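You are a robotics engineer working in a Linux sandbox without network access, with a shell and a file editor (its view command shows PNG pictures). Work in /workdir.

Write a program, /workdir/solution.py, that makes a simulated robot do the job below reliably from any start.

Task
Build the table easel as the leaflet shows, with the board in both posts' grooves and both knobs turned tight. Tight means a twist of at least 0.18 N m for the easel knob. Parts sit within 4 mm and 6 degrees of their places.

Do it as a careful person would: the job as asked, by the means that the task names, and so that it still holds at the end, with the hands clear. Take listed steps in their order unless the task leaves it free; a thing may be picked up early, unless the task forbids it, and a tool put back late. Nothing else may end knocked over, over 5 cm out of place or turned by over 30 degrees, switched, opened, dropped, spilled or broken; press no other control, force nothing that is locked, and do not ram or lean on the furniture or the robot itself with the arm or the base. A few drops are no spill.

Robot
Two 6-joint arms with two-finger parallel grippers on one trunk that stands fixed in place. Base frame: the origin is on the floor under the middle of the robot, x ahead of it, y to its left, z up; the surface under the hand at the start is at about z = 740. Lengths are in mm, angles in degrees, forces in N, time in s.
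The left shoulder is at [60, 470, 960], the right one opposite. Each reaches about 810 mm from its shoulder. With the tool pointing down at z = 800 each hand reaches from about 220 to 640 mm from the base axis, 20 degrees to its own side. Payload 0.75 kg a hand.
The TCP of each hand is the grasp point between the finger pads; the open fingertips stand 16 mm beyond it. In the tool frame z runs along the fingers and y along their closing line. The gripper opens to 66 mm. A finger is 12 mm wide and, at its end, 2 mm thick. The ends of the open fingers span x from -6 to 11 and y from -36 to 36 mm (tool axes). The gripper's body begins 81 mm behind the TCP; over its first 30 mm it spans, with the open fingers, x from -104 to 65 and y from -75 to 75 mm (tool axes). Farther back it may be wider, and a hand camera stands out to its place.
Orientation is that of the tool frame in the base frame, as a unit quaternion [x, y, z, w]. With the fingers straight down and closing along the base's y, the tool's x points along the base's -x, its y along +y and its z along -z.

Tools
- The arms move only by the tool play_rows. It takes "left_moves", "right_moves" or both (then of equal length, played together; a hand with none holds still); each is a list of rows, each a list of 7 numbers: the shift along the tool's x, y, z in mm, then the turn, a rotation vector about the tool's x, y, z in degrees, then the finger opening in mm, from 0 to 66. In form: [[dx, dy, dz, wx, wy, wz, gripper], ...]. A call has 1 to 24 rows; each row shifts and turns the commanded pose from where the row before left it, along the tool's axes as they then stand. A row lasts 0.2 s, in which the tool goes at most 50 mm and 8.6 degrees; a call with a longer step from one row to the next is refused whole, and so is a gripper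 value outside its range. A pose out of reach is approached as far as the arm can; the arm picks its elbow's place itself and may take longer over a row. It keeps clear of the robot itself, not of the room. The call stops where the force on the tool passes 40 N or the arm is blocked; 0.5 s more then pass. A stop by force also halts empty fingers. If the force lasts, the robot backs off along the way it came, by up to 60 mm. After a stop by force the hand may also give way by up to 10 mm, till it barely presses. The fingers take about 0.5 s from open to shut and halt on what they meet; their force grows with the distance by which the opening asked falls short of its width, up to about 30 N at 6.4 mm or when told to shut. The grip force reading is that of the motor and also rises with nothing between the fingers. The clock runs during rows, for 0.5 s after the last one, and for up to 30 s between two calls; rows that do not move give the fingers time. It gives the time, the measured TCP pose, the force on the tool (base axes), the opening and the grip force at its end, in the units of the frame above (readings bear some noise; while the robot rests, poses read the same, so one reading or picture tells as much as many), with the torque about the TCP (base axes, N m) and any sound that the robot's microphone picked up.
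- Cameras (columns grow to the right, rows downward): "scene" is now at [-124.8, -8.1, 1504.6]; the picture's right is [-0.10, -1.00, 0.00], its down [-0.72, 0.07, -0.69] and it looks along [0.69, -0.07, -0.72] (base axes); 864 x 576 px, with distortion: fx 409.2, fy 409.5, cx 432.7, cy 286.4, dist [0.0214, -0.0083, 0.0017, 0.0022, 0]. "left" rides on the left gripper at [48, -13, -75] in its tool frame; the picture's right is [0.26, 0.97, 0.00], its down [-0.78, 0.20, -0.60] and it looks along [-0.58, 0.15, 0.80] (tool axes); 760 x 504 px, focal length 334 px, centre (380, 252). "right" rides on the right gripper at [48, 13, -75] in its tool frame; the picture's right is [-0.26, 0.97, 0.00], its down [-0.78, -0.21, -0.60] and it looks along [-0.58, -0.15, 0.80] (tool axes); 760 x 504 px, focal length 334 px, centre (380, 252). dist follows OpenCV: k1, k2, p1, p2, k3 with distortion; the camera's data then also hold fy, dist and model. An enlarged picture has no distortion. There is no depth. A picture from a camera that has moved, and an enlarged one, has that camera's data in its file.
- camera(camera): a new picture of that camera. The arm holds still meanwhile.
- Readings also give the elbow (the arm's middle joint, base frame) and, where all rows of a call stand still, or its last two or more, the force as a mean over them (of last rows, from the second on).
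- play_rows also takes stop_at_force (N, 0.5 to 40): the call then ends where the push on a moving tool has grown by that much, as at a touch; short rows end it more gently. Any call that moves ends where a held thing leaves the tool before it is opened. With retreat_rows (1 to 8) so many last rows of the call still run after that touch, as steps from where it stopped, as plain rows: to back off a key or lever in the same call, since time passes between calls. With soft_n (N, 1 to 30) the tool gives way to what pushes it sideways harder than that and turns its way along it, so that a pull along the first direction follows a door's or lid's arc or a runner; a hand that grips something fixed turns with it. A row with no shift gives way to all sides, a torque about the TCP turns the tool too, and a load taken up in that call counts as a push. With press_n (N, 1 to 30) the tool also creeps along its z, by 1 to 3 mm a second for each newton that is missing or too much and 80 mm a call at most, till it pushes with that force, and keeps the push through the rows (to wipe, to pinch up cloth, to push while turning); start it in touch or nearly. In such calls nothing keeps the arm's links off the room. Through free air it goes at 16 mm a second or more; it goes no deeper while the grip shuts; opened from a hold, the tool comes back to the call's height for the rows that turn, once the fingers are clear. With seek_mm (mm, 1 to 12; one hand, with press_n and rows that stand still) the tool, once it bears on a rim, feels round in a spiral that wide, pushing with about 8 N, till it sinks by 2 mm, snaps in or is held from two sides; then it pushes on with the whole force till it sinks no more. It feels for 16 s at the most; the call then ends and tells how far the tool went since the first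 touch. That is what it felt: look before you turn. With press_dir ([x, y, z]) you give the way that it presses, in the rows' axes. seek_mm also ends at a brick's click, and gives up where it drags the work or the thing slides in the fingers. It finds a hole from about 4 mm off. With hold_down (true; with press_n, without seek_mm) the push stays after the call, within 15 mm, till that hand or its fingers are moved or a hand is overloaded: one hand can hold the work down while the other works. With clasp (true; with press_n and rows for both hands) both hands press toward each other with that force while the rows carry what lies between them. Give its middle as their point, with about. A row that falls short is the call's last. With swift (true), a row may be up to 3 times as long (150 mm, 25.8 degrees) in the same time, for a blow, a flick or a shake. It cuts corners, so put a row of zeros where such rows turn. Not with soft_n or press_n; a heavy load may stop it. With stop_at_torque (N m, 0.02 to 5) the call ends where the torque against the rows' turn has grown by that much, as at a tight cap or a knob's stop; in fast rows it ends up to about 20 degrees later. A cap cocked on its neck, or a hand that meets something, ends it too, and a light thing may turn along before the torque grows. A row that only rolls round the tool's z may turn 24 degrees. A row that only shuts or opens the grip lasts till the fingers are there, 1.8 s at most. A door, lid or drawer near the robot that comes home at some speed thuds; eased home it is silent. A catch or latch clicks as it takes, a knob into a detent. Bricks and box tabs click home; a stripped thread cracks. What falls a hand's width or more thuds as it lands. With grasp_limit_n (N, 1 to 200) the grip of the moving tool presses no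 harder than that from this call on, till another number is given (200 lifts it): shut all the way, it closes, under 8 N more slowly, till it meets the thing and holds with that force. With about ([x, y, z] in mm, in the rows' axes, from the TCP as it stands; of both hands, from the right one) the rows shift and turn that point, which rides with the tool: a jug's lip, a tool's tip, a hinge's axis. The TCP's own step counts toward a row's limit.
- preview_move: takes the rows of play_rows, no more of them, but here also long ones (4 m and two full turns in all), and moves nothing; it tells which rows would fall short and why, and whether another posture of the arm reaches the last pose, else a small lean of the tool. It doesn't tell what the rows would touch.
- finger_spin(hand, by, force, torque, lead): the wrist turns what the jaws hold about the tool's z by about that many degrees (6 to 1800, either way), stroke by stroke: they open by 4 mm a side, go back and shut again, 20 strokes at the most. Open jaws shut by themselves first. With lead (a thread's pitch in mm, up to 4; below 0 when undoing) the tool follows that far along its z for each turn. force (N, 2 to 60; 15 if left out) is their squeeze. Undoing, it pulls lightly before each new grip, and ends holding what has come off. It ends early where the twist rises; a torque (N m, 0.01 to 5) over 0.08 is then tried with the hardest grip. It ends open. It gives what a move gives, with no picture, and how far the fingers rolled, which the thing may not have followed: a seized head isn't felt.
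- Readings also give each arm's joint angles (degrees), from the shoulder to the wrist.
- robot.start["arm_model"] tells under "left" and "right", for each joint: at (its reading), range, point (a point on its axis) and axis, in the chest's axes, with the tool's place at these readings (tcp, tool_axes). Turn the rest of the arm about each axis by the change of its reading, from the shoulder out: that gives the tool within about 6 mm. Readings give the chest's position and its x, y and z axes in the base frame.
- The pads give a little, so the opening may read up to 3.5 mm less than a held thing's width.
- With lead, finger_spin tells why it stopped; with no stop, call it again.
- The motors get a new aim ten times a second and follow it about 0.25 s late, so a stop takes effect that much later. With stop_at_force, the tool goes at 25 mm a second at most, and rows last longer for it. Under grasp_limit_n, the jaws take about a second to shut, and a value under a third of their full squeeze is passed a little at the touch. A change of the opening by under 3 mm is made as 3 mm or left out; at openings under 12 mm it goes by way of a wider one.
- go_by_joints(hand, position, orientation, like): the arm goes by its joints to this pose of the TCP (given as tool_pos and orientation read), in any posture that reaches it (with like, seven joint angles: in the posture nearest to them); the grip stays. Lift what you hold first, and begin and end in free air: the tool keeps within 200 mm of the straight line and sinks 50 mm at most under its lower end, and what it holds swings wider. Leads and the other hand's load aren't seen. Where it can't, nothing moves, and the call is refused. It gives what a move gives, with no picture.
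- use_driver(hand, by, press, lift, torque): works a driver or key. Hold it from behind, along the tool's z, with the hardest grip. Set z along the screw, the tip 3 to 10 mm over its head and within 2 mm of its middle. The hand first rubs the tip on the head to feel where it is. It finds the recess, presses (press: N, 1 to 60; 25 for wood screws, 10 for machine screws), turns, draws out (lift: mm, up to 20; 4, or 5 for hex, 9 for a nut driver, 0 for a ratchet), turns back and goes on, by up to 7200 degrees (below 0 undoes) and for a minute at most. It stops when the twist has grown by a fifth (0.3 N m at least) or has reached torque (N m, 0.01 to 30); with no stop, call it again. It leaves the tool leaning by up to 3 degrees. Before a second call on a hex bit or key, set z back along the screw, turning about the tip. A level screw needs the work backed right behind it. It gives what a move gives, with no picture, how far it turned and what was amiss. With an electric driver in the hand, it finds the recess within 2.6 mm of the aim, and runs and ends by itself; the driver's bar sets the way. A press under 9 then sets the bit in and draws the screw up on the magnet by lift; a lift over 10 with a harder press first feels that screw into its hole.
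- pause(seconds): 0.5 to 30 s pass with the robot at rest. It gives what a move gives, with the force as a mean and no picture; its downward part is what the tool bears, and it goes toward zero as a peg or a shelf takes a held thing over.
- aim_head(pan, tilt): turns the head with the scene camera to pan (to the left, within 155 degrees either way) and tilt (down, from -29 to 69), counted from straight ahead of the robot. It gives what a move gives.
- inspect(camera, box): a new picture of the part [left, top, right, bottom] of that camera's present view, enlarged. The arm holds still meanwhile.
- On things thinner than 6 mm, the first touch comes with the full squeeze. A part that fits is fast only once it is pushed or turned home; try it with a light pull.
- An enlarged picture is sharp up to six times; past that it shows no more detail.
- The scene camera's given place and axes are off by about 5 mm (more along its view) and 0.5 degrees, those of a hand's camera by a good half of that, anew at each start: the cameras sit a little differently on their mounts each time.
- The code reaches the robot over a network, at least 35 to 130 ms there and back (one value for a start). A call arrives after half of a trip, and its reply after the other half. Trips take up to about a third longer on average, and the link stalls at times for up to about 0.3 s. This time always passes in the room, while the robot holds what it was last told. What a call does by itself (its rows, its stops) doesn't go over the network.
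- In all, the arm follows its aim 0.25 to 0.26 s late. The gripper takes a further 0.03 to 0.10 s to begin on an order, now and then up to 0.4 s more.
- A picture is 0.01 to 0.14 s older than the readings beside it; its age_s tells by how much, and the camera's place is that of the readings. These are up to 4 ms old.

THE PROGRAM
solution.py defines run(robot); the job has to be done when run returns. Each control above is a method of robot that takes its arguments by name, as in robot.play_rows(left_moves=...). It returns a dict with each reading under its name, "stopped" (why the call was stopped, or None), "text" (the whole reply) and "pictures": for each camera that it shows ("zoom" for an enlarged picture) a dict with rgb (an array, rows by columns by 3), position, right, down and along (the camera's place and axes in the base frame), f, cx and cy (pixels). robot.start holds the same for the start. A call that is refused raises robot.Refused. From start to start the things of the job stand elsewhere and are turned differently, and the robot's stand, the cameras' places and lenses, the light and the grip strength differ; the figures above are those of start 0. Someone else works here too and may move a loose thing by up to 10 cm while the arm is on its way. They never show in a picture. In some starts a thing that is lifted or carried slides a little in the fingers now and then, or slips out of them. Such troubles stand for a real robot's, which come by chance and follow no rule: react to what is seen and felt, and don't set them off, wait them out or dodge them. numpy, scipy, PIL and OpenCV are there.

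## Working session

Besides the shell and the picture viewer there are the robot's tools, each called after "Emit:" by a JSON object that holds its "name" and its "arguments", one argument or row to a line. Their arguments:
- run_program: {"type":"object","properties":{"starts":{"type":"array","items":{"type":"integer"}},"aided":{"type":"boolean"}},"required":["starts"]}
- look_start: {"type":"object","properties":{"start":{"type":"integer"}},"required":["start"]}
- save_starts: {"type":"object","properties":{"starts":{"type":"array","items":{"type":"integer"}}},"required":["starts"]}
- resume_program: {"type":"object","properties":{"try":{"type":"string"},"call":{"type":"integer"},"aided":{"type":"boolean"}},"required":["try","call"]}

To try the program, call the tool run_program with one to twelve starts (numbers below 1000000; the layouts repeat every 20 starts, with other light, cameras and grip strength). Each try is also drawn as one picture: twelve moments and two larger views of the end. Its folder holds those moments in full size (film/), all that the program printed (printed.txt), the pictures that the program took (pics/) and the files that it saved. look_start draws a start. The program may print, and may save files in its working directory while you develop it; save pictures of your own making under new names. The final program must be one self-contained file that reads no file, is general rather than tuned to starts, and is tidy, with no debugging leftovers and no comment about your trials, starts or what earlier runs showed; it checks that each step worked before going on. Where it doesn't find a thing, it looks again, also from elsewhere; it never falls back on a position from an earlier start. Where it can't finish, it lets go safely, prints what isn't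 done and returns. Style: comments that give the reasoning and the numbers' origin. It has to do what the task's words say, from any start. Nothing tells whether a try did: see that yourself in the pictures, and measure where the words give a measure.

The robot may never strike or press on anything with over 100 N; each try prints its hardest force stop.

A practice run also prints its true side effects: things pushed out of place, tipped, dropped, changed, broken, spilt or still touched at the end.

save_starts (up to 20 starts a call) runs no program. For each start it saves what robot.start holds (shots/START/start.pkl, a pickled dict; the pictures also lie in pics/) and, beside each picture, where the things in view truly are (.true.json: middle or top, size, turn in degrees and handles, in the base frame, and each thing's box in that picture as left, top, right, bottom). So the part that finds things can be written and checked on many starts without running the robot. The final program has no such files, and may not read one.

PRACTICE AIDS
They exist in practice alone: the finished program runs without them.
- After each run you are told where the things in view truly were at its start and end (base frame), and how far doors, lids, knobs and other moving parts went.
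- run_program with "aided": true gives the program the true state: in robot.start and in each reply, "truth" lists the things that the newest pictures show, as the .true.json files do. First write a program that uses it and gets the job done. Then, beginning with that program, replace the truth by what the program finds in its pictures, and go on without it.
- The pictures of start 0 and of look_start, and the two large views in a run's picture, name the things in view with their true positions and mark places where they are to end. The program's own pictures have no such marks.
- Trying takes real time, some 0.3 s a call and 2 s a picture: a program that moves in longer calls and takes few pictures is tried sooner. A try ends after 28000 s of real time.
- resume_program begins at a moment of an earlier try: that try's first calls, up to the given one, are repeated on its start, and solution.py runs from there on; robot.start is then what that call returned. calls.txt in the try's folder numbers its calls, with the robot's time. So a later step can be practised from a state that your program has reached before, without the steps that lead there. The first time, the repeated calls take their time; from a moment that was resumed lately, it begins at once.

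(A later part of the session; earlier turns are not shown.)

```bash
cd /workdir && n=$(grep -n "^def postures" dev/final_out.py | cut -d: -f1) && sed -n "$((n+901)),$((n+1310))p" dev/final_out.py
```

```text
        if abs(axis @ up) < level:
            steepest = -unit(up - axis * (axis @ up))
            for tilt, side in itertools.product(range(-90, 91, 5 if kind == "fork" else 10), (-1, 1)):
                approach = turn(axis, tilt)[:3, :3] @ steepest
                below = (FINGER_TIP - PINCH[2]) * np.cos(np.radians(tilt)) + 5 * abs(np.sin(np.radians(tilt)))
                lift = max(0, floor + 1.5 + below - up @ point)
                found.append(Grasp(point + lift * up, side * axis, approach, width, cost + lift / 3 + abs(tilt) / 40,
                                   min(spare, 12) if kind == "fork" else spare))
                # A post taken end-on reaches deep into the hand, which has to start from beyond it.
                x, _, z = apply(inverse(found[-1].local), SHAPES[kind].skin).T
                found[-1].standoff = max(STANDOFF, FINGER_TIP + 12 - z[np.abs(x - PINCH[0]) < 22].min(initial=0))
    return found


def spin_pose(knob, x):
    """The tool's pose for spinning a knob. The pads' middle lies 3.5 mm off the wrist's axis; 1.5 mm of that
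    are granted to them, lest they squeeze the knob out, and the soft arm follows the wobble."""
    return frame(-Z, x, apply(knob.pose, (0, 0, KNOB_GRIP))) @ shift(-1.5, 0, -PINCH[2])


class Goal:
    """A place for a part: its pose in `parent`, how far it slides in from above, the points that go in first,
    the turns that leave it the same, and the goals `under` it."""

    def __init__(self, title, kind, parent, local, depth, tips=((0, 0, 0),), alike=(np.eye(4),), under=()):
        self.title, self.kind, self.parent, self.local = title, kind, parent, local
        self.depth, self.alike, self.under = depth, alike, under
        self.tips = np.array(tips, float)
        self.bite = min(3, depth / 2)       # so deep in, a part has surely passed the rim
        self.seated, self.tight, self.turns = None, kind != "knob", 0.0

    @property
    def part(self):
        """What has been seen to sit here."""
        return self.seated if self.seated and self.seated.seat is self and not self.seated.guesses else None

    @property
    def done(self):
        return bool(self.part and self.tight)

    def supports(self):
        return [goal.part for goal in self.under if goal.part] or [self.parent]

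    def bounds(self, where):
        """For a part near this pose: its place in the base's frame, and its play. A knob may be anywhere on its thread."""
        play = np.array(PLAY[self.kind], float)
        thread = THREAD_LENGTH * np.eye(6)[2] * (self.kind == "knob" and self.depth > 0)
        return inverse(self.parent.pose) @ self.nearest(where), -play - thread, play

    def pivot(self, anchor):
        return apply(inverse(anchor) @ self.local, self.tips.mean(0))

    def met_by(self, part, base):
        anchor, low, high = self.bounds(part.pose)
        step = difference(inverse(base.pose) @ part.pose, anchor, self.pivot(anchor))
        return np.all((step > low - 1) & (step < high + 1))

    def seat(self, part, base):
        part.attach(base)
        part.seat, part.bounds, self.seated = self, self.bounds(part.pose), part
        part.allow(0.25, 0.3, self.pivot(part.bounds[0]))
        part.confine()
        for tip in self.tips_of(part.pose) if self.kind in ("rail", "knob") and self.depth else ():
            post = min(self.parent.posts(), key=lambda post: np.linalg.norm(middle(post) - tip), default=None)
            if post:
                part.ties.append((apply(inverse(part.pose), tip), post, apply(inverse(post.pose), tip) * Z))
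                post.loosen(0, 1)

    def over(self, tool):
        """From the tool's pose that holds a part in its place, the one that holds it ready to go in. The board has
        2.6 mm to spare on either side between the studs, and a corner that landed on one would swing it in the fingers.
        So it waits 20 mm before them, below their tops, and comes in guided by their round sides."""
        before = 20 * (self.kind == "board" and self.depth > 0)
        return shift(*(self.depth + HOVER) * Z - before * self.parent.pose[:3, 1]) @ tool

    def resting(self, where):
        """The pose that a part takes when it is let go near `where`."""
        return self.nearest(where)

    def poses(self):
        place = self.parent.pose @ self.local
        return [place @ same for same in self.alike]

    def nearest(self, where):
        """The pose here that is most like `where`; a round part keeps its spin."""
        end = max(self.poses(), key=lambda end: np.sum(end[:3, :3] * where[:3, :3]))
        return end @ turn(Z, rotvec(inverse(end) @ where)[2]) if self.kind in ("roll", "cup", "knob") else end

    def marks(self):
        """Where the tips belong."""
        return apply(self.parent.pose @ self.local, self.tips)

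    def tips_of(self, where):
        """Where they are on a part at this pose."""
        return apply(where @ inverse(self.nearest(where)), self.marks())

    def miss(self, where):
        return self.tips_of(where) - self.marks()


class Berth(Goal):
    """A spot where a part is put down for the time being. Let go there, it sinks into the pose `rest`."""

    def __init__(self, kind, where, rest=None, alike=(np.eye(4),)):
        super().__init__("tray", kind, FURNITURE, where, 0, [SHAPES[kind].middle], alike)
        self.rest = rest

    def supports(self):
        return []

    def seat(self, part, base):
        part.lay()

    def resting(self, where):
        return self.nearest(where) if self.rest is None else self.rest


Taking = namedtuple("Taking", "cost arm grasp posture room")       # `room` is worked out only when it is called
Plan = namedtuple("Plan", "cost arm part grasp start goal end arrival")
Hold = namedtuple("Hold", "cost arm wall tools postures")          # of the base, on its way


class Planner:
    def __init__(self, room):
        self.room = room
        self.lot = np.random.default_rng(0)
        self.whim = 0.0     # how much chance adds to a plan's cost, so that what failed isn't just repeated
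        self.barred = []    # arms and postures to which no way was found; they count against later plans

    def obstacles(self, arm, without=()):
        """Beyond the trays stands the leaflet, 265 mm high; a wall there keeps the hands off it."""
        far = max((corners(tray)[:, 0].max() for tray in self.room.all("tray")), default=WORK_AREA[1][0] - 150)
        wall = (WALL_SHAPE, shift(far + 15))
        others = [body for other in self.room.arms if other is not arm for body in other.bodies]
        return [wall] + placed(body for body in self.room.things + others + [FURNITURE] if body not in without)

    def ways(self, goals):
        """Ways to a posture for each of some arms, in the order in which they go. One may bar the other's way,
        so both orders are tried; as a rule the hand nearer the robot has to come first and leave last."""
        arms = sorted(goals, key=lambda arm: arm.model(goals[arm])[0, 3] - arm.tool.pose[0, 3])
        for order in itertools.permutations(arms):
            ways = []
            with contextlib.suppress(Trouble):
                for arm in order:
                    ways.append((arm, self.way(arm, goals[arm], [(other, way[-1]) for other, way in ways])))
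                return ways
        raise Trouble(f"no free way for the {' and '.join(arm.hand for arm in arms)} arm")

    def way(self, arm, goal, moved=()):
        """Postures through which the arm gets to `goal` by its joints. Where it can't go straight, it is
        raised at the shoulder or folded at the elbow on the way; failing that, detours are drawn by lot.
        The way keeps 25 mm from everything. Its ends have less, and it leaves them as steeply as it can.
        `moved` lists the other arm and its posture, if that arm goes first."""
        obstacles = self.obstacles(arm, [arm.held, *(body for other, _ in moved for body in other.bodies)])
        for other, q in moved:
            obstacles += hand_at(other, other.model(q), other.opening) + limbs_at(other, q)
        outposts = np.r_[[PINCH], apply(arm.held.local, arm.held.shape.corners) if arm.held else np.zeros((0, 3))]

        def room_at(q):
            tool = arm.model(q)
            load = [(arm.held.shape, tool @ arm.held.local)] if arm.held else []
            return clearance(hand_at(arm, tool, arm.opening) + limbs_at(arm, q) + load, obstacles, 25)

        ends = [(apply(arm.model(q), outposts), room_at(q)) for q in (arm.q, goal)]
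        known = {}

        def free(a, b, slack, slope):
            count = int(np.abs(b - a) @ (10, 10, 8, 5, 6, 3) / 22) + 2     # mm that the hand goes for a degree
            for share in sorted(np.arange(1, count + 1) / count, key=lambda s: abs(s - 0.5)):
                q = a + (b - a) * share
                if q.tobytes() not in known:
                    inside = np.all((q > JOINT_LOW) & (q < JOINT_HIGH))
                    known[q.tobytes()] = room_at(q) if inside else -np.inf, apply(arm.model(q), outposts)
                room, points = known[q.tobytes()]
                if all(room < min(25, at_end - 1.5 + slope * max(0, np.linalg.norm(points - end, axis=1).max() - slack))
                       for end, at_end in ends):
                    return False
            return True

        def escapes(q):
            """Straight up, and straight back along the fingers and then up."""
            tool = arm.model(q)
            runs = [[shift(0, 0, 70) @ tool], [shift(0, 0, 15) @ tool @ shift(0, 0, -60)]]
            return [[]] + [run for run in (arm.trace(run, q) for run in runs) if run]

        lifts = [size * np.array(way) for size in (7, 14, 24, 36) for way in ((0, -1, 0, 0, 1, 0), (0, -1.3, 0.8, 0, 0.5, 0))]
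        detours = []
        for out, back in itertools.product(escapes(arm.q), escapes(goal)):
            a, b = [arm.q, *out][-1], [goal, *back][-1]
            middles = [[]] + [vias for lift in lifts for vias in ([a + lift], [b + lift], [a + lift, b + lift])]
            middles += [[a + u, (a + b) / 2 + lifts[-1] + self.lot.normal(0, (15, 10, 15, 30, 25, 30)), b + v]
                        for u, v in self.lot.choice(lifts, (8, 2))]
            detours += [[arm.q, *out, *vias, *back, goal] for vias in middles]
        detours.sort(key=lambda path: np.abs(np.diff(path, axis=0)).sum() + 25 * len(path))
        for paths in (detours[:80], detours[80:]):
            for steepness, path in itertools.product(((8, 0.5), (25, 0.25), (120, 0.25)), paths):
                if all(free(a, b, *steepness) for a, b in zip(path, path[1:])):
                    return path[1:]
        self.barred.append((arm, goal))
        raise Trouble(f"no free way for the {arm.hand} arm")

    def reach(self, arm, tools):
        """The least strain with which the arm goes through these poses, and its posture at the first."""
        best = (np.inf, None)
        for q in arm.postures(tools[0], 4):
            path = arm.trace(tools, q, 4)
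            if path and np.abs(np.diff(path, axis=0)).max() < 45:
                barred = sum(other is arm and np.abs(q - posture).max() < 12 for other, posture in self.barred)
                best = min(best, (max(map(strain, path)) + 6 * barred, q), key=lambda b: b[0])
        return best

    def room_for(self, arm, q, tools, opening, obstacles):
        """Clearance of the hand on a run of poses. The fingertips are well known and may come nearer."""
        least, path = np.inf, arm.trace(tools, q)
        if path is None:
            return -np.inf
        for tool, q in zip(tools, path):
            hand = hand_at(arm, tool, opening)
            least = min(least, clearance(hand[:1] + limbs_at(arm, q), obstacles, 14) - 4, clearance(hand[1:], obstacles, 8) + 2)
            if least < TIGHT - 3:
                break
        return least

    def unseen(self, arm, tool, points):
        """The share of these points that lie outside the picture of the hand's camera."""
        x, y, z = apply(inverse(tool @ arm.camera.local), points).T
        return np.mean((np.abs(x) > 1.05 * z) | (np.abs(y) > 0.7 * z))

    def screened(self, arm, tool, opening, points):
        """The share of the room round these points that the hand hides from the head's camera."""
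        around = np.vstack([point + extrude(circle(8, count=6), 0, 8) for point in points])
        return hidden(around, self.room.whole.pose[:3, 3], hand_at(arm, tool, opening)).mean()

    def setting(self, goal, grasp, tool):
        """The tool's poses from over the goal down to it and back off it."""
        heights = (goal.depth + 6, goal.depth / 2) if goal.kind == "board" else (goal.depth / 2,)
        return [goal.over(tool), *[shift(0, 0, height) @ tool for height in heights], tool,
                tool @ shift(0, 0, -grasp.standoff / 2), tool @ shift(0, 0, -grasp.standoff)]

    def retreat(self, arm, far):
        """The roomiest way to back the open fingers off what they held: along them, rising more or less."""
        here, obstacles, options = arm.tool.pose, self.obstacles(arm), []
        for back, up in itertools.product((far, 0.6 * far, 0.25 * far), (0, 12, 25, 45)):
            tools = [shift(0, 0, up * share) @ here @ shift(0, 0, -back * share) for share in (0.3, 0.6, 1)]
            if back + up >= 0.6 * far and arm.trace(tools, arm.q, 2):
                least = np.mean([self.room_for(arm, arm.q, [tool], arm.opening, obstacles) for tool in tools])
                options.append((min(least, 5) + (back - up / 3) / 15, tools[-1]))
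        return max(options, key=lambda option: option[0], default=(0, here))[1]

    def leaning(self, arm, goal, signs, tilt):
        """The tool's poses that bring a square foot into its hole by one corner, and that corner in the tool's axes."""
        rim = shift(0, 0, goal.depth) @ goal.nearest(arm.held.pose)
        corner, out = apply(rim, np.multiply(FEET[goal.kind], signs)), rim[:3, :3] @ unit(signs)
        upright = rim @ inverse(arm.held.local)
        return ([shift(*along * out + up * Z) @ turn(np.cross(Z, out), share * tilt, corner) @ upright
                 for along, up, share in CORNER_FIRST], apply(inverse(upright), corner))

    def leanings(self, arm, goal):
        """The corners and tilts that the arm has reach and room for, the easiest first.
        A corner toward the shoulder is preferred: pushed outward, the soft arm tends to rise out of the hole."""
        found, obstacles, end = [], self.obstacles(arm, [arm.held]), goal.nearest(arm.held.pose)
        outward = unit((end[:3, 3] - shoulder(arm.side)) * (1, 1, 0)) @ end[:3, :3]
        for signs in itertools.product((-1, 1), (-1, 1), [0]) if goal.kind in FEET and goal.depth else ():
            for tilt in (20, 14):
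                tools = self.leaning(arm, goal, signs, tilt)[0]
                path = arm.trace(tools, arm.q, 3)
                if path and self.room_for(arm, arm.q, tools, arm.opening, obstacles) > TIGHT:
                    cost = max(map(strain, path)) + np.abs(path[0] - arm.q).max() / 8 - tilt + 2 * outward @ signs
                    found.append((cost, signs, tilt))
                    break
        return [choice[1:] for choice in sorted(found)]

    def takings(self, part, start, rise, options):
        """Those of these grasps with which a hand can take a part from the pose `start` and lift it so far."""
        found = []
        for arm, grasp in itertools.product(self.room.arms, options):
            tools = grasp.approach(start)
            tools.append(shift(0, 0, rise + grasp.extra_rise) @ tools[-1])
            cost, q = self.reach(arm, tools)
            if q is not None:
                room = functools.cache(functools.partial(self.room_to_take, arm, q, tools, grasp, part))
                found.append(Taking(grasp.cost + cost, arm, grasp, q, room))
        return found

    def room_to_take(self, arm, q, tools, grasp, part):
        """The fingers have to pass the part itself too, and a tray's rim mustn't lie between them and it."""
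        obstacles = self.obstacles(arm, [part])
        if clearance(hand_at(arm, grasp.local, grasp.opening), [(part.shape, np.eye(4))]) < 2.5:
            return -np.inf
        shut = [] if isinstance(grasp, Scoop) else hand_at(arm, tools[2], grasp.width + 2)[1:]
        return min(self.room_for(arm, q, tools, grasp.opening, obstacles), clearance(shut, obstacles, 8) + 2)

    def transfer(self, part, takings, goal):
        """The best plan to bring a part to a goal after one of these takings."""
        plans, tried, rooms, held = [], {}, {}, bool(self.room.holder(part))
        for taking, end in itertools.product(takings, goal.poses()):
            arm, tool = taking.arm, end @ taking.grasp.local
            if tool[2, 2] < 0.1 + 0.3 * held:
                key = arm, (tool.round(1) + 0).tobytes()    # on a round part many grasps and turns come to the same
                if key not in tried:
                    cost, q = self.reach(arm, self.setting(goal, taking.grasp, tool))
                    tried[key] = cost + 4 * self.unseen(arm, tool, goal.marks()), q
                cost, q = tried[key]
                if q is not None:
                    cost += taking.cost + self.whim * self.lot.random()
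                    plans.append((Plan(cost, arm, part, taking.grasp, taking.posture, goal, end, q), taking, key))
        best = None
        needed = TIGHT - 3 * held       # once the part is in the hand, the margins may be used up
        for plan, taking, key in sorted(plans, key=lambda entry: entry[0].cost):
            if best and plan.cost >= best.cost:
                break
            arm, grasp = plan.arm, plan.grasp
            tool = plan.end @ grasp.local
            if key not in rooms and taking.room() > needed:
                tools = self.setting(goal, grasp, tool)
                rooms[key] = self.room_for(arm, plan.arrival, tools, grasp.opening, self.obstacles(arm, [part]))
            if rooms.get(key, -np.inf) > needed and (least := min(rooms[key], taking.room())) > needed:
                screened = self.screened(arm, shift(0, 0, goal.depth + 6) @ tool, grasp.width, goal.marks() + goal.depth * Z)
                plan = plan._replace(cost=plan.cost + 6 * ramp(least, 8, TIGHT) ** 2 + 3 * screened)
                best = min(best or plan, plan, key=lambda plan: plan.cost)
        return best

    def delivery(self, arm, goal):
        """The plan for a part as it now lies in the hand."""
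        arm.grasp.local = inverse(arm.held.local)
        return self.transfer(arm.held, [Taking(0, arm, arm.grasp, arm.q, lambda: np.inf)], goal)

    def berths(self, part, lying=False):
        """Free spots on the trays, the nearest first and 100 mm apart, where a part can rest as it was delivered,
        or a round one `lying` on its side, turned in any way. The board needs its ribs, and the roll its cradle."""
        if part.name not in SPINS:
            return []
        others = placed(thing for thing in self.room.things if thing is not part)
        rest = resting(part.shape, turn(Y, 90) if lying else RESTS[part.name][0][1][0])
        headings = turns(Z, 8) if lying or part.name not in ("cup", "knob") else [np.eye(4)]
        spots = [tray.pose @ shift(x, y, TRAY_FLOOR - TABLE) for tray in self.room.all("tray")
                 for x in range(-120, 121, 30) for y in range(-90, 91, 30)]
        spots.sort(key=lambda spot: gap(spot, part.pose)[0])
        found = []
        for spin in headings:
            taken = []
            for where in (spot @ spin @ rest for spot in spots):
                if (all(gap(where, other)[0] > 100 for other in taken)
                        and clearance([(part.shape, shift(0, 0, 13) @ where)], others, 13) > 12):
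                    taken.append(where)
            found += taken[:4]
        found.sort(key=lambda where: gap(where, part.pose, part.shape.middle)[0])
        return [Berth(part.name, where, alike=SPINS[part.name]) for where in found]

    def spinning(self, knob):
        """The arm that best reaches a knob from straight above, and its posture there with the wrist wound back."""
        options = []
        for arm in self.room.arms:
            tools = [shift(0, 0, up) @ spin_pose(knob, -X) for up in (SPIN_STANDOFF, 0)]
            cost, q = self.reach(arm, tools)
            if q is not None:
                options.append((cost, arm, np.r_[q[:5], -STROKE]))
        if not options:
            raise Trouble("no hand reaches the knob from above")
        return min(options, key=lambda option: option[0])[1:]

    def wall_run(self, arm, wall, path, within, outward):
        """The tool's poses that hold a wall of the base along its path, after and before one 40 mm off it.
        The hand leans `outward` by about so many degrees, and further to keep its wrist `within` so many mm
        of the shoulder: freely along the wall, since the pads pivot on it, and a little across it, since they taper."""
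        along, across = np.radians(list(itertools.product(range(-50, 51, 2), range(-10, 11, 2)))).T
        leaning = unit(np.outer(np.tan(along), np.cross(wall.axis, Z)) + np.outer(np.tan(across), wall.axis) - Z)
        tools, liked = [], -np.radians(outward) * np.sign(np.cross(wall.axis, Z) @ wall.point)
        for where in path:
            spot, ways = apply(where, wall.point), leaning @ where[:3, :3].T
            far = np.linalg.norm(spot - (WRIST_TO_TCP + PINCH[2]) * ways - shoulder(arm.side), axis=1) - within
            way = ways[np.argmin(np.maximum(far, 0) ** 2 + (60 * (along - liked)) ** 2 + (150 * across) ** 2)]
            tools.append(frame(way, np.cross(where[:3, :3] @ wall.axis, way), spot) @ shift(*-PINCH))
        return [tools[0] @ shift(0, 0, -STANDOFF), *tools, tools[-1] @ shift(0, 0, -STANDOFF)]

    def holds(self, arm, base, path, side):
        """The ways in which an arm can hold, all along a path, a wall between a cup's recess and the base's edge."""
        found, load = [], [part for part in self.room.things if part.parent is base]
        obstacles = self.obstacles(arm, [base, *load])
        loads = [[(part.shape, where @ part.local) for part in load] for where in (path[0], *path, path[-1])]
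        walls = (((side * 114.5, CUP_Y, -8), X, 21), ((side * CUP_X, -80.5, -8), Y, 11))
        for (point, axis, width), flip, within, outward in itertools.product(walls, (-1, 1), (575, 540, 480), (0, 25, 45)):
            wall = Grasp(point, flip * axis, -Z, width, leeway=8)
            tools = self.wall_run(arm, wall, path, within, outward)
            if any(np.allclose(tools, hold.tools, atol=0.05) for hold in found):
                continue
            cost, q = self.reach(arm, tools)
            postures = q is not None and arm.trace(tools, q)
            if postures and all(self.room_for(arm, q, [tool], wall.opening, obstacles + more) > TIGHT
                                for q, tool, more in zip(postures, tools, loads)):
                cost += 8 * max(1 + tool[2, 2] for tool in tools) + self.whim * self.lot.random()
                found.append(Hold(cost, arm, wall, tools, postures))
        return found

    def drag(self, base, path):
        """A hold for each arm, or None if they can't both follow the path. Where they come and go,
        each needs more room beside the other than while both hold on."""
        pairs = [pair for way in (-1, 1)
                 for pair in itertools.product(*[self.holds(arm, base, path, way * arm.side) for arm in self.room.arms])]
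        best, last = (np.inf, None), len(path) + 1
        for pair in sorted(pairs, key=lambda pair: pair[0].cost + pair[1].cost):
            cost, least = pair[0].cost + pair[1].cost, 30
            for k in (0, last, *range(1, last, 2)):
                if least > 8 and cost + (30 - least) / 4 < best[0]:
                    hands = [hand_at(arm, tools[k], wall.opening) + limbs_at(arm, postures[k])
                             for _, arm, wall, tools, postures in pair]
                    more = 16 * (k in (0, last))
                    least = clearance(*hands, least + more) - more
            if least > 8 and cost + (30 - least) / 4 < best[0]:
                best = (cost + (30 - least) / 4, pair)
```

```bash
cd /workdir && n=$(grep -n "^def postures" dev/final_out.py | cut -d: -f1) && sed -n "$((n+1311)),$((n+1740))p" dev/final_out.py
```

```text
        return best[1]

    def tow(self, base, path):
        """A hold for one arm alone. The further it lies beside the line of the base's middle, the more the base swings."""
        way = unit((inverse(path[0]) @ path[-1])[:3, 3])
        holds = [hold for arm in self.room.arms for side in (-1, 1) for hold in self.holds(arm, base, path, side)]
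        return sorted(holds, key=lambda hold: hold.cost + abs(np.cross(hold.wall.point, way)[2]) / 8)[:1]

# ---------------------------------------------------------------------------
# Skills: taking a part, setting it into its place, and moving the base.
# ---------------------------------------------------------------------------

GRIP_FORCE = dict(roll=16, cup=9)      # paper and thin plastic; all else takes the full squeeze
PUSH_FORCE = dict(post=8, fork=8, rail=6, knob=4, board=4, roll=3, cup=3)
# The task asks for 0.18 N m. The rest covers the reading's noise and the share of friction that grows with the load;
# the pads would slip from about 0.35 N m on.
TIGHT_TWIST = 0.26


class Hands:
    def __init__(self, room):
        self.room, self.planner = room, Planner(room)

    # -- through free air

    def go(self, arm, q, wary=False):
        """`wary`: makes sure before the last leg that the base, with all that stands in it, is still where it was."""
        *vias, last = self.planner.way(arm, q)
        for via in vias:
            arm.jump(via)
        if wary and not self.room.stands(self.room.base, [self.room.scene_view(corners(self.room.base))]):
            raise Trouble("the base has moved")
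        arm.jump(last)

    def go_to(self, arm, tool, near):
        q = arm.posture(tool, near, 1.0)
        if q is None:
            raise Trouble(f"the {arm.hand} arm doesn't reach")
        self.go(arm, q, wary=True)

    def home(self, arm):
        """Beside the table's corner, clear of the other arm and of the scene camera's view."""
        return arm.postures(frame(-Z, -X, (250, 520 * arm.side, 1050)))[0]

    def follow(self, ways):
        for arm, way in ways:
            for q in way:
                arm.jump(q)

    def park(self, *arms):
        self.follow(self.planner.ways({arm: self.home(arm) for arm in arms if np.abs(arm.q - self.home(arm)).max() > 8}))

    def calibrate(self, arm):
        """Looks at the things on the table with the wrist bent and rolled in several ways, from so high
        that the readings' errors do no harm; a nearly straight elbow isn't typical of the work, and is left out.
        Where a picture doesn't match, the head looks what has moved."""
        matched, (x, y, z) = 0, middle(self.room.base)
        target = np.array([min(x, 450), np.clip(y, -30, 30) + 120 * arm.side, z])       # near the base, in easy reach
        for tilt, swing, roll in ((0, 0, 0), (35, -50, 0), (35, 20, 60), (25, 70, -60)):
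            rotation = turn(Z, -35 * arm.side + swing * arm.side) @ turn(Y, -tilt) @ frame(-Z, -X) @ turn(Z, roll)
            sight = (rotation @ arm.camera.local)[:3, 2]
            tool = shift(*target - 220 * unit(sight * (1, 1, 0)) * (1 + sight[2])) @ shift(0, 0, 210) @ rotation
            if found := [q for q in arm.postures(tool, 5) if q[2] > 32]:
                self.go(arm, min(found, key=strain))
                try:
                    self.room.look([arm])
                    matched += 1
                except Trouble:
                    self.park(arm)
                    self.room.review()
        self.park(arm)
        if matched < 2:
            raise Trouble(f"the {arm.hand} hand's pictures don't match the head's")

    def look_around(self):
        """What the head doesn't see may lie behind something. The hands' cameras look from above it all."""
        room = self.room
        for arm in room.arms:
            for x, y, swing in ((330, 90, -60), (480, 170, -50), (330, 330, 0), (520, 380, 0), (400, 560, 40)):
                found = arm.postures(shift(x, y * arm.side, 1080) @ turn(Z, swing * arm.side) @ turn(Y, -25) @ frame(-Z, -X), 5)
                if found and room.missing() and not arm.held:
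                    self.go(arm, min(found, key=strain))
                    view = room.hand_view(arm)
                    room.complete(view, lambda points: view)
            self.park(arm)

    # -- taking

    def grip(self, plan):
        """Looks from the standoff and from halfway, since the part may have been moved, and closes on it."""
        arm, part, grasp = plan.arm, plan.part, plan.grasp
        arm.grasp = grasp
        arm.set_grip(grasp.opening)
        self.go_to(arm, grasp.approach(part.pose)[0], plan.start)
        part.loosen((2, 2, 0.5), (0.3, 0.3, 1.5))
        for step in (1, 2):
            self.verify(arm, part, step == 1)
            tools = grasp.approach(part.pose)
            arm.move(tools[step], pace=4, free=step == 1)
        if isinstance(grasp, Scoop):
            arm.move(*grasp.deepening(part.pose), pace=2, free=False)
        else:
            arm.settle(tools[2], [PINCH], 1.3, 2)
        self.close(arm, grasp, part)

    def verify(self, arm, part, twins=True):
        """Looks at a part from close by. A plan no longer holds if it has left its bounds or is the wrong way round."""
        views = self.room.look([arm], [corners(part)], [part])
        if twins and self.room.turned_over(part, views, 20) or not part.bounds:
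            raise Trouble(f"the {part.name} lies otherwise than was thought")

    def pick(self, plan, rise):
        arm, part, grasp = plan.arm, plan.part, plan.grasp
        self.grip(plan)
        lay = part.pose
        if isinstance(grasp, Scoop):
            part.pose = arm.tool.pose @ inverse(grasp.local)
        arm.origin = part.seat or Berth(part.name, part.pose, lay)
        part.attach(arm.tool)
        part.allow((0.4, 0.3, 0.4), (0.5, 0.5, 0.5), grasp.point)
        part.guesses, arm.held = [], part
        above = shift(0, 0, rise + grasp.extra_rise) @ arm.tool.pose
        arm.lifted = arm.posture(above, arm.q)
        arm.move(above, free=False)
        self.check_hold(arm, [corners(part)], 1.5)

    def close(self, arm, grasp, part):
        arm.set_grip(0, GRIP_FORCE.get(part.name, 200))
        if not grasp.fits(arm.opening):
            raise Trouble(f"the fingers didn't close on the {part.name}")

    def check_hold(self, arm, spots, slide, *wanted):
        """Looks how the part lies in the fingers. They keep it centred and square between them,
        but along the pads it may have slid by some `slide` mm, and swung."""
        part, grasp = arm.held, arm.grasp
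        if not grasp.holds(arm.opening):
            raise Trouble(f"the {part.name} has left the fingers")
        point, axis = apply(part.local, grasp.point), part.local[:3, :3] @ grasp.axis
        part.local = shift(0, -point[1]) @ turn(np.cross(axis, Y), angle_between(axis, Y), point) @ part.local
        # A knob is held by its middle, so it doesn't swing; and its squat outline would tell a swing poorly.
        part.loosen(slide * np.array([1, 0.3, 1]), slide * np.array([0.2, 0.2, 1] if part.name == "knob" else [0.4, 2, 0.2]))
        self.room.look([arm], spots, [part, *wanted])

    # -- setting in

    def place(self, arm, goal):
        self.carry(arm, goal)
        self.enter(arm, goal)
        self.slide_home(arm, goal)
        self.let_go(arm, goal)

    def carry(self, arm, goal):
        """To above the goal."""
        plan = self.planner.delivery(arm, goal)
        if not plan:
            raise Trouble(f"the {arm.hand} hand can't bring the {arm.held.name} there as it holds it")
        self.go_to(arm, goal.over(plan.end @ arm.grasp.local), plan.arrival)

    def tool_for(self, arm, goal, height):
        """The tool's pose that holds the part so high over its place."""
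        return shift(0, 0, height) @ goal.nearest(arm.held.pose) @ inverse(arm.held.local)

    def tips(self, arm, goal):
        """The held part's tips in the tool's axes."""
        return apply(inverse(arm.tool.pose), goal.tips_of(arm.held.pose))

    def watch(self, arm, goal, slide, aiming=True):
        """Looks at the part and its place. What it goes into has to be in sight only while `aiming`."""
        spot = np.r_[goal.tips_of(arm.held.pose), goal.marks() + goal.depth * Z]
        self.check_hold(arm, [spot], slide, *goal.supports() * aiming)

    def height(self, arm, goal):
        return goal.miss(arm.held.pose)[:, 2].max()

    def go_over(self, arm, goal, height, free=False):
        arm.move(self.tool_for(arm, goal, height), point=self.tips(arm, goal).mean(0), pace=4, free=free)

    def press(self, arm, goal, shake):
        arm.press(self.tips(arm, goal).mean(0), np.linspace(0, PUSH_FORCE[goal.kind], 20 if shake else 10), shake)

    def lean_in(self, arm, goal, signs, tilt):
        tools, corner = self.planner.leaning(arm, goal, signs, tilt)
        arm.move(tools[0], point=corner, pace=5)
        self.watch(arm, goal, 0.5)
        tools, corner = self.planner.leaning(arm, goal, signs, tilt)
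        arm.settle(tools[1], [corner], 1.2, 3)
        arm.move(*tools[2:], point=corner, pace=2, free=False)

    def drop_in(self, arm, goal, aside):
        """Lines the tips up just over the rim and lowers them. From far off that would only swing the part in the fingers."""
        self.go_over(arm, goal, goal.depth + 6, True)
        self.watch(arm, goal, 0.5)
        tips = self.tips(arm, goal)
        arm.settle(shift(*aside) @ self.tool_for(arm, goal, goal.depth + 2.5), tips, 0.65, 6)
        if goal.depth:
            if np.abs(goal.miss(arm.held.pose) - aside)[:, :2].max() > 4.5:
                raise Trouble(f"the {arm.held.name} can't be lined up with its place")
            arm.nudge(shift(*aside) @ self.tool_for(arm, goal, goal.depth - 3), tips, free=False)

    def cramped(self, arm, goal):
        """Each push swings the part a little in the fingers, so that the hand has to lean further to hold it upright.
        It gives up its margin and the 5 mm that the part wins back as its place straightens it, but no more."""
        obstacles = self.planner.obstacles(arm, [arm.held])
        return goal.depth and self.planner.room_for(arm, arm.q, [self.tool_for(arm, goal, 0)], arm.opening, obstacles) < -9

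    def enter(self, arm, goal):
        """Gets the part started in its place. The arm is too soft to slide it about on the rim,
        so where it lands there it is lifted and lined up anew, in one way or the other by turns."""
        self.watch(arm, goal, 1.5)
        self.carry_on(arm, goal)
        for attempt in range(10):
            if self.cramped(arm, goal):
                break
            if attempt % 2 == 0 and (leanings := self.planner.leanings(arm, goal)):
                self.lean_in(arm, goal, *leanings[attempt // 2 % len(leanings)])
            else:       # from the fourth try on the aim wanders, in case the pictures mislead
                self.drop_in(arm, goal, turn(Z, 137 * attempt)[:3, 0] * 0.25 * max(0, attempt - 2))
            if not goal.depth or self.started(arm, goal):
                return
            arm.move(shift(0, 0, goal.depth + 9 - goal.miss(arm.held.pose)[:, 2].min()) @ arm.tool.pose, pace=4, free=False)
            arm.jump(arm.q)
            self.watch(arm, goal, 1)
        raise Trouble(f"the {arm.held.name} doesn't go in")

    def started(self, arm, goal):
        """Whether the part is past the rim. Halfway down a chamfer it is held up only by the joints' friction,
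        so from there it is urged on toward the middle."""
        for urge in (True, True, False):
            if goal.depth - 5 < self.height(arm, goal) < goal.depth + 1.5:
                self.press(arm, goal, 0)
            if self.height(arm, goal) > goal.depth - 1.2:
                break
            self.watch(arm, goal, 0.7)
            height, aside = self.height(arm, goal), np.abs(goal.miss(arm.held.pose)[:, :2]).max()
            if height < goal.depth - goal.bite and aside < 3:
                return True
            if not urge or height > goal.depth - 1.2 or aside > 4:
                break
            arm.nudge(self.tool_for(arm, goal, goal.depth - 8), self.tips(arm, goal), free=False)
        return False

    def carry_on(self, arm, goal):
        """If the part has swung in the fingers on its way, the hand needs other room than was planned."""
        distance, angle = gap(goal.over(self.tool_for(arm, goal, 0)), arm.tool.pose)
        if distance > 12 or angle > 4:
            self.carry(arm, goal)
            self.watch(arm, goal, 1)
        if goal.kind == "board":
            arm.settle(shift(0, 0, -4) @ goal.over(self.tool_for(arm, goal, 0)), self.tips(arm, goal), 1.2, 4)

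    def slide_home(self, arm, goal):
        """In short pushes, so that a jam builds up little force: the arm gives a mm for each 0.75 N.
        What sticks is pressed and shaken. If it still sticks it may be let go, but only if it will stand."""
        stalls = 0
        while stalls < 4 and (height := self.height(arm, goal)) > 1.2 + 0.4 * stalls and not self.cramped(arm, goal):
            if stalls % 2:
                self.press(arm, goal, stalls)
            else:
                self.go_over(arm, goal, max(height - 22, 0) - 3)
            if height - self.height(arm, goal) < 2:
                stalls += 1
                self.watch(arm, goal, 1, aiming=False)
            elif goal.depth > 50:
                stalls = 0
                self.watch(arm, goal, 0.7, aiming=False)
        if goal.depth and self.height(arm, goal) > min(goal.depth - goal.bite, 30):
            raise Trouble(f"the {arm.held.name} doesn't go home")

    def open(self, arm):
        arm.relax()
        arm.set_grip(arm.grasp.opening)
        arm.held = None

    def back_off(self, arm):
        arm.move(self.planner.retreat(arm, arm.grasp.standoff), pace=5, free=False)

    def let_go(self, arm, goal):
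        """The part should drop the rest of the way into its place, but may stay as it was held."""
        part, held = arm.held, arm.held.pose
        self.open(arm)
        part.pose = goal.resting(held)
        goal.seat(part, self.room.base)
        goal.turns = 0.0
        part.guesses = [part.local @ inverse(part.pose) @ held]
        part.loosen(0.8, 1.2)
        self.back_off(arm)
        self.verify(arm, part)
        part.guesses = []

    def set_down(self, arm):
        """Straight down till part or hand is about to touch, or the part is as low as it lay, and let go there."""
        part, tools = arm.held, [arm.tool.pose]
        obstacles = self.planner.obstacles(arm, [part])
        lowest = apply(arm.origin.poses()[0], part.shape.corners)[:, 2].min()
        for drop in np.arange(2, corners(part)[:, 2].min() - lowest, 2):
            lower = shift(0, 0, -drop) @ tools[0]
            movers = hand_at(arm, lower, arm.grasp.opening) + [(part.shape, lower @ part.local)]
            if not arm.trace([lower], arm.q) or clearance(movers, obstacles, 2) < 0:
                break
            tools.append(lower)
        arm.move(tools[-1], free=False)
        self.let_go(arm, arm.origin)

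    # -- screwing

    def tighten(self, goal):
        """Screws a knob down stroke by stroke. Turned blindly, it would seat faster than the arm can stop, so
        the last of the thread, by the count of turns or by the pictures, goes in short steps, after each of which
        the twist is read. It counts as tight when, down on the rail, it has borne the full twist in two separate grips."""
        knob = goal.part
        arm, q = self.planner.spinning(knob)
        arm.grasp = Grasp((0, 0, KNOB_GRIP), Y, -Z, 33, spare=21)
        arm.set_grip(arm.grasp.opening)
        self.go(arm, q, wary=True)
        self.centre(arm, goal, 2)
        frictions, borne = [], 0
        for stroke in range(16):
            self.close(arm, arm.grasp, knob)
            height, wound = THREAD_LENGTH + goal.miss(knob.pose)[0, 2], arm.q[5]
            blind = 0 if borne else 360 * min(height, THREAD_LENGTH - 0.4 - goal.turns)
            twist = self.stroke(arm, blind, np.median(frictions or [0.08]), borne)
            goal.turns += (arm.q[5] - wound) / 360
            self.open(arm)
            borne = borne + 1 if twist > TIGHT_TWIST else 0
            if borne == 2:
                break
            if arm.q[5] > 0:
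                frictions.append(-arm.roll(-STROKE - arm.q[5]))
            self.centre(arm, goal, 0.7)
        arm.move(shift(0, 0, SPIN_STANDOFF) @ arm.tool.pose, free=False)
        self.room.look([arm], [corners(knob)], [knob])
        height = THREAD_LENGTH + goal.miss(knob.pose)[0, 2]
        if borne < 2 or height > 2.5:
            raise Trouble("the knob isn't tight on the rail")
        goal.tight = True

    def centre(self, arm, goal, doubt):
        """Looks at a knob and brings the open fingers round it."""
        knob = goal.part
        knob.loosen((doubt, doubt, 1), (0.3, 0.3, 15))
        self.room.look([arm], [corners(knob)], [knob])
        tool = spin_pose(knob, arm.tool.pose[:3, 0])
        if gap(tool, arm.tool.pose)[0] > 10:
            arm.move(tool, pace=4)
            return self.centre(arm, goal, 0.7) if doubt > 1 else None
        arm.settle(tool, [PINCH], 1.0, 3)

    def stroke(self, arm, blind, friction, gently):
        """Rolls on till the wrist's travel ends, the twist is enough, or the knob starts to leave the pads,
        which then close further. The twist grows by about 0.02 N m a degree once the knob has seated."""
        twist, width = 0.0, arm.opening
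        while arm.q[5] < STROKE - 3 and twist <= TIGHT_TWIST and arm.opening > width - 0.8:
            step = 2.5 if gently or twist > 0.12 else max(blind, 12)
            step = min(step, STROKE - arm.q[5])
            twist, blind = arm.roll(step, PUSH_FORCE["knob"] - 1) - friction, blind - step
            gently = gently and twist > 0.03
        return twist

    def shove(self, plan, way):
        """Grips a part in its place and moves it a few mm. Each try leads by 3 mm more, which is about 0.6 N."""
        arm = plan.arm
        self.grip(plan)
        target = shift(*way) @ arm.tool.pose
        for lead in range(0, 16, 3):
            if difference(target, arm.tool.pose, PINCH)[:3] @ unit(way) > 0.7:
                arm.move(shift(*lead * unit(way)) @ target, pace=2, free=False)
        self.open(arm)
        self.back_off(arm)

    # -- moving the base

    def plan_drag(self, base, path, place):
        """As much of a path as both hands can follow with one grasp, their holds, and their ways there.
        If that is next to nothing, one hand tows the base up to 45 mm toward its place, where it is in better reach."""
        way, distance, shortest = unit(place[:3, 3] - base.pose[:3, 3]), gap(place, base.pose)[0], min(len(path), 3)
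        towed = [shift(*step * way) @ base.pose for step in np.linspace(0, min(distance, 45), 4 * (distance > 15))]
        for planner, path in ((self.planner.drag, path), (self.planner.tow, towed)):
            while len(path) >= shortest:
                if holds := planner(base, path):
                    with contextlib.suppress(Trouble):
                        return path, holds, self.planner.ways({hold.arm: hold.postures[0] for hold in holds})
                path = path[:len(path) // 2] if holds else path[:-2]
        raise Trouble("the hands can't reach the base")

    def drag(self, base, path, place):
        """Slides the base along a path, held at its ends."""
        path, holds, ways = self.plan_drag(base, path, place)
        arms = [hold.arm for hold in holds]
        for hold in holds:
            hold.arm.grasp = hold.wall
            hold.arm.set_grip(hold.wall.opening)
        self.follow(ways)
        base.loosen((2, 2, 0), (0, 0, 1))
        self.room.look(arms, [corners(base)], [base])
        if gap(base.pose, path[0])[0] > 6:
            raise Trouble("the base has moved")
        for hold in holds:
            hold.arm.move(base.pose @ inverse(path[0]) @ hold.tools[1], pace=5, free=False)
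        try:
            for arm in arms:
                self.close(arm, arm.grasp, base)
            self.pull(base, path, holds)
        finally:
            for arm in arms:
                self.open(arm)
            for arm in arms:
                arm.move(arm.tool.pose @ shift(0, 0, -STANDOFF), free=False)
            base.loosen((3, 3, 0), (0, 0, 2))
        self.room.look(arms, [corners(base)], [base])

    def pull(self, base, path, holds):
        """The soft joints trail under the base's friction, so each hand adds a level force that grows with
        what the base trailed, up to 8 N, and takes 1.5 N of its weight. The base is taken to follow the pads."""
        arms = [hold.arm for hold in holds]

        def pads():
            return np.array([apply(arm.tool.pose, PINCH + side * arm.grasp.width / 2 * Y) for arm in arms for side in (-1, 1)])

        held, forces = apply(inverse(base.pose), pads()), np.zeros((len(arms), 3))
        middles = (held[::2] + held[1::2]) / 2
        for k in [*range(1, len(path)), len(path) - 1]:
            spots, moves = apply(path[k], middles), {}
            for arm, hold, spot, force in zip(arms, holds, spots, forces):
                q = arm.posture(pose(hold.tools[k + 1][:3, :3], spot) @ shift(*-PINCH), arm.q)
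                if q is None:
                    raise Trouble(f"the {arm.hand} hand can't follow the base")
                aim = arm.aim_for(q, q - arm.q) + arm.lead(q, force + 1.5 * Z)
                moves[arm.hand + "_moves"] = arm.rows(np.linspace(arm.aim, aim, 7)[1:])
            reply = self.room.robot.play_rows(**moves)
            for arm in arms:
```

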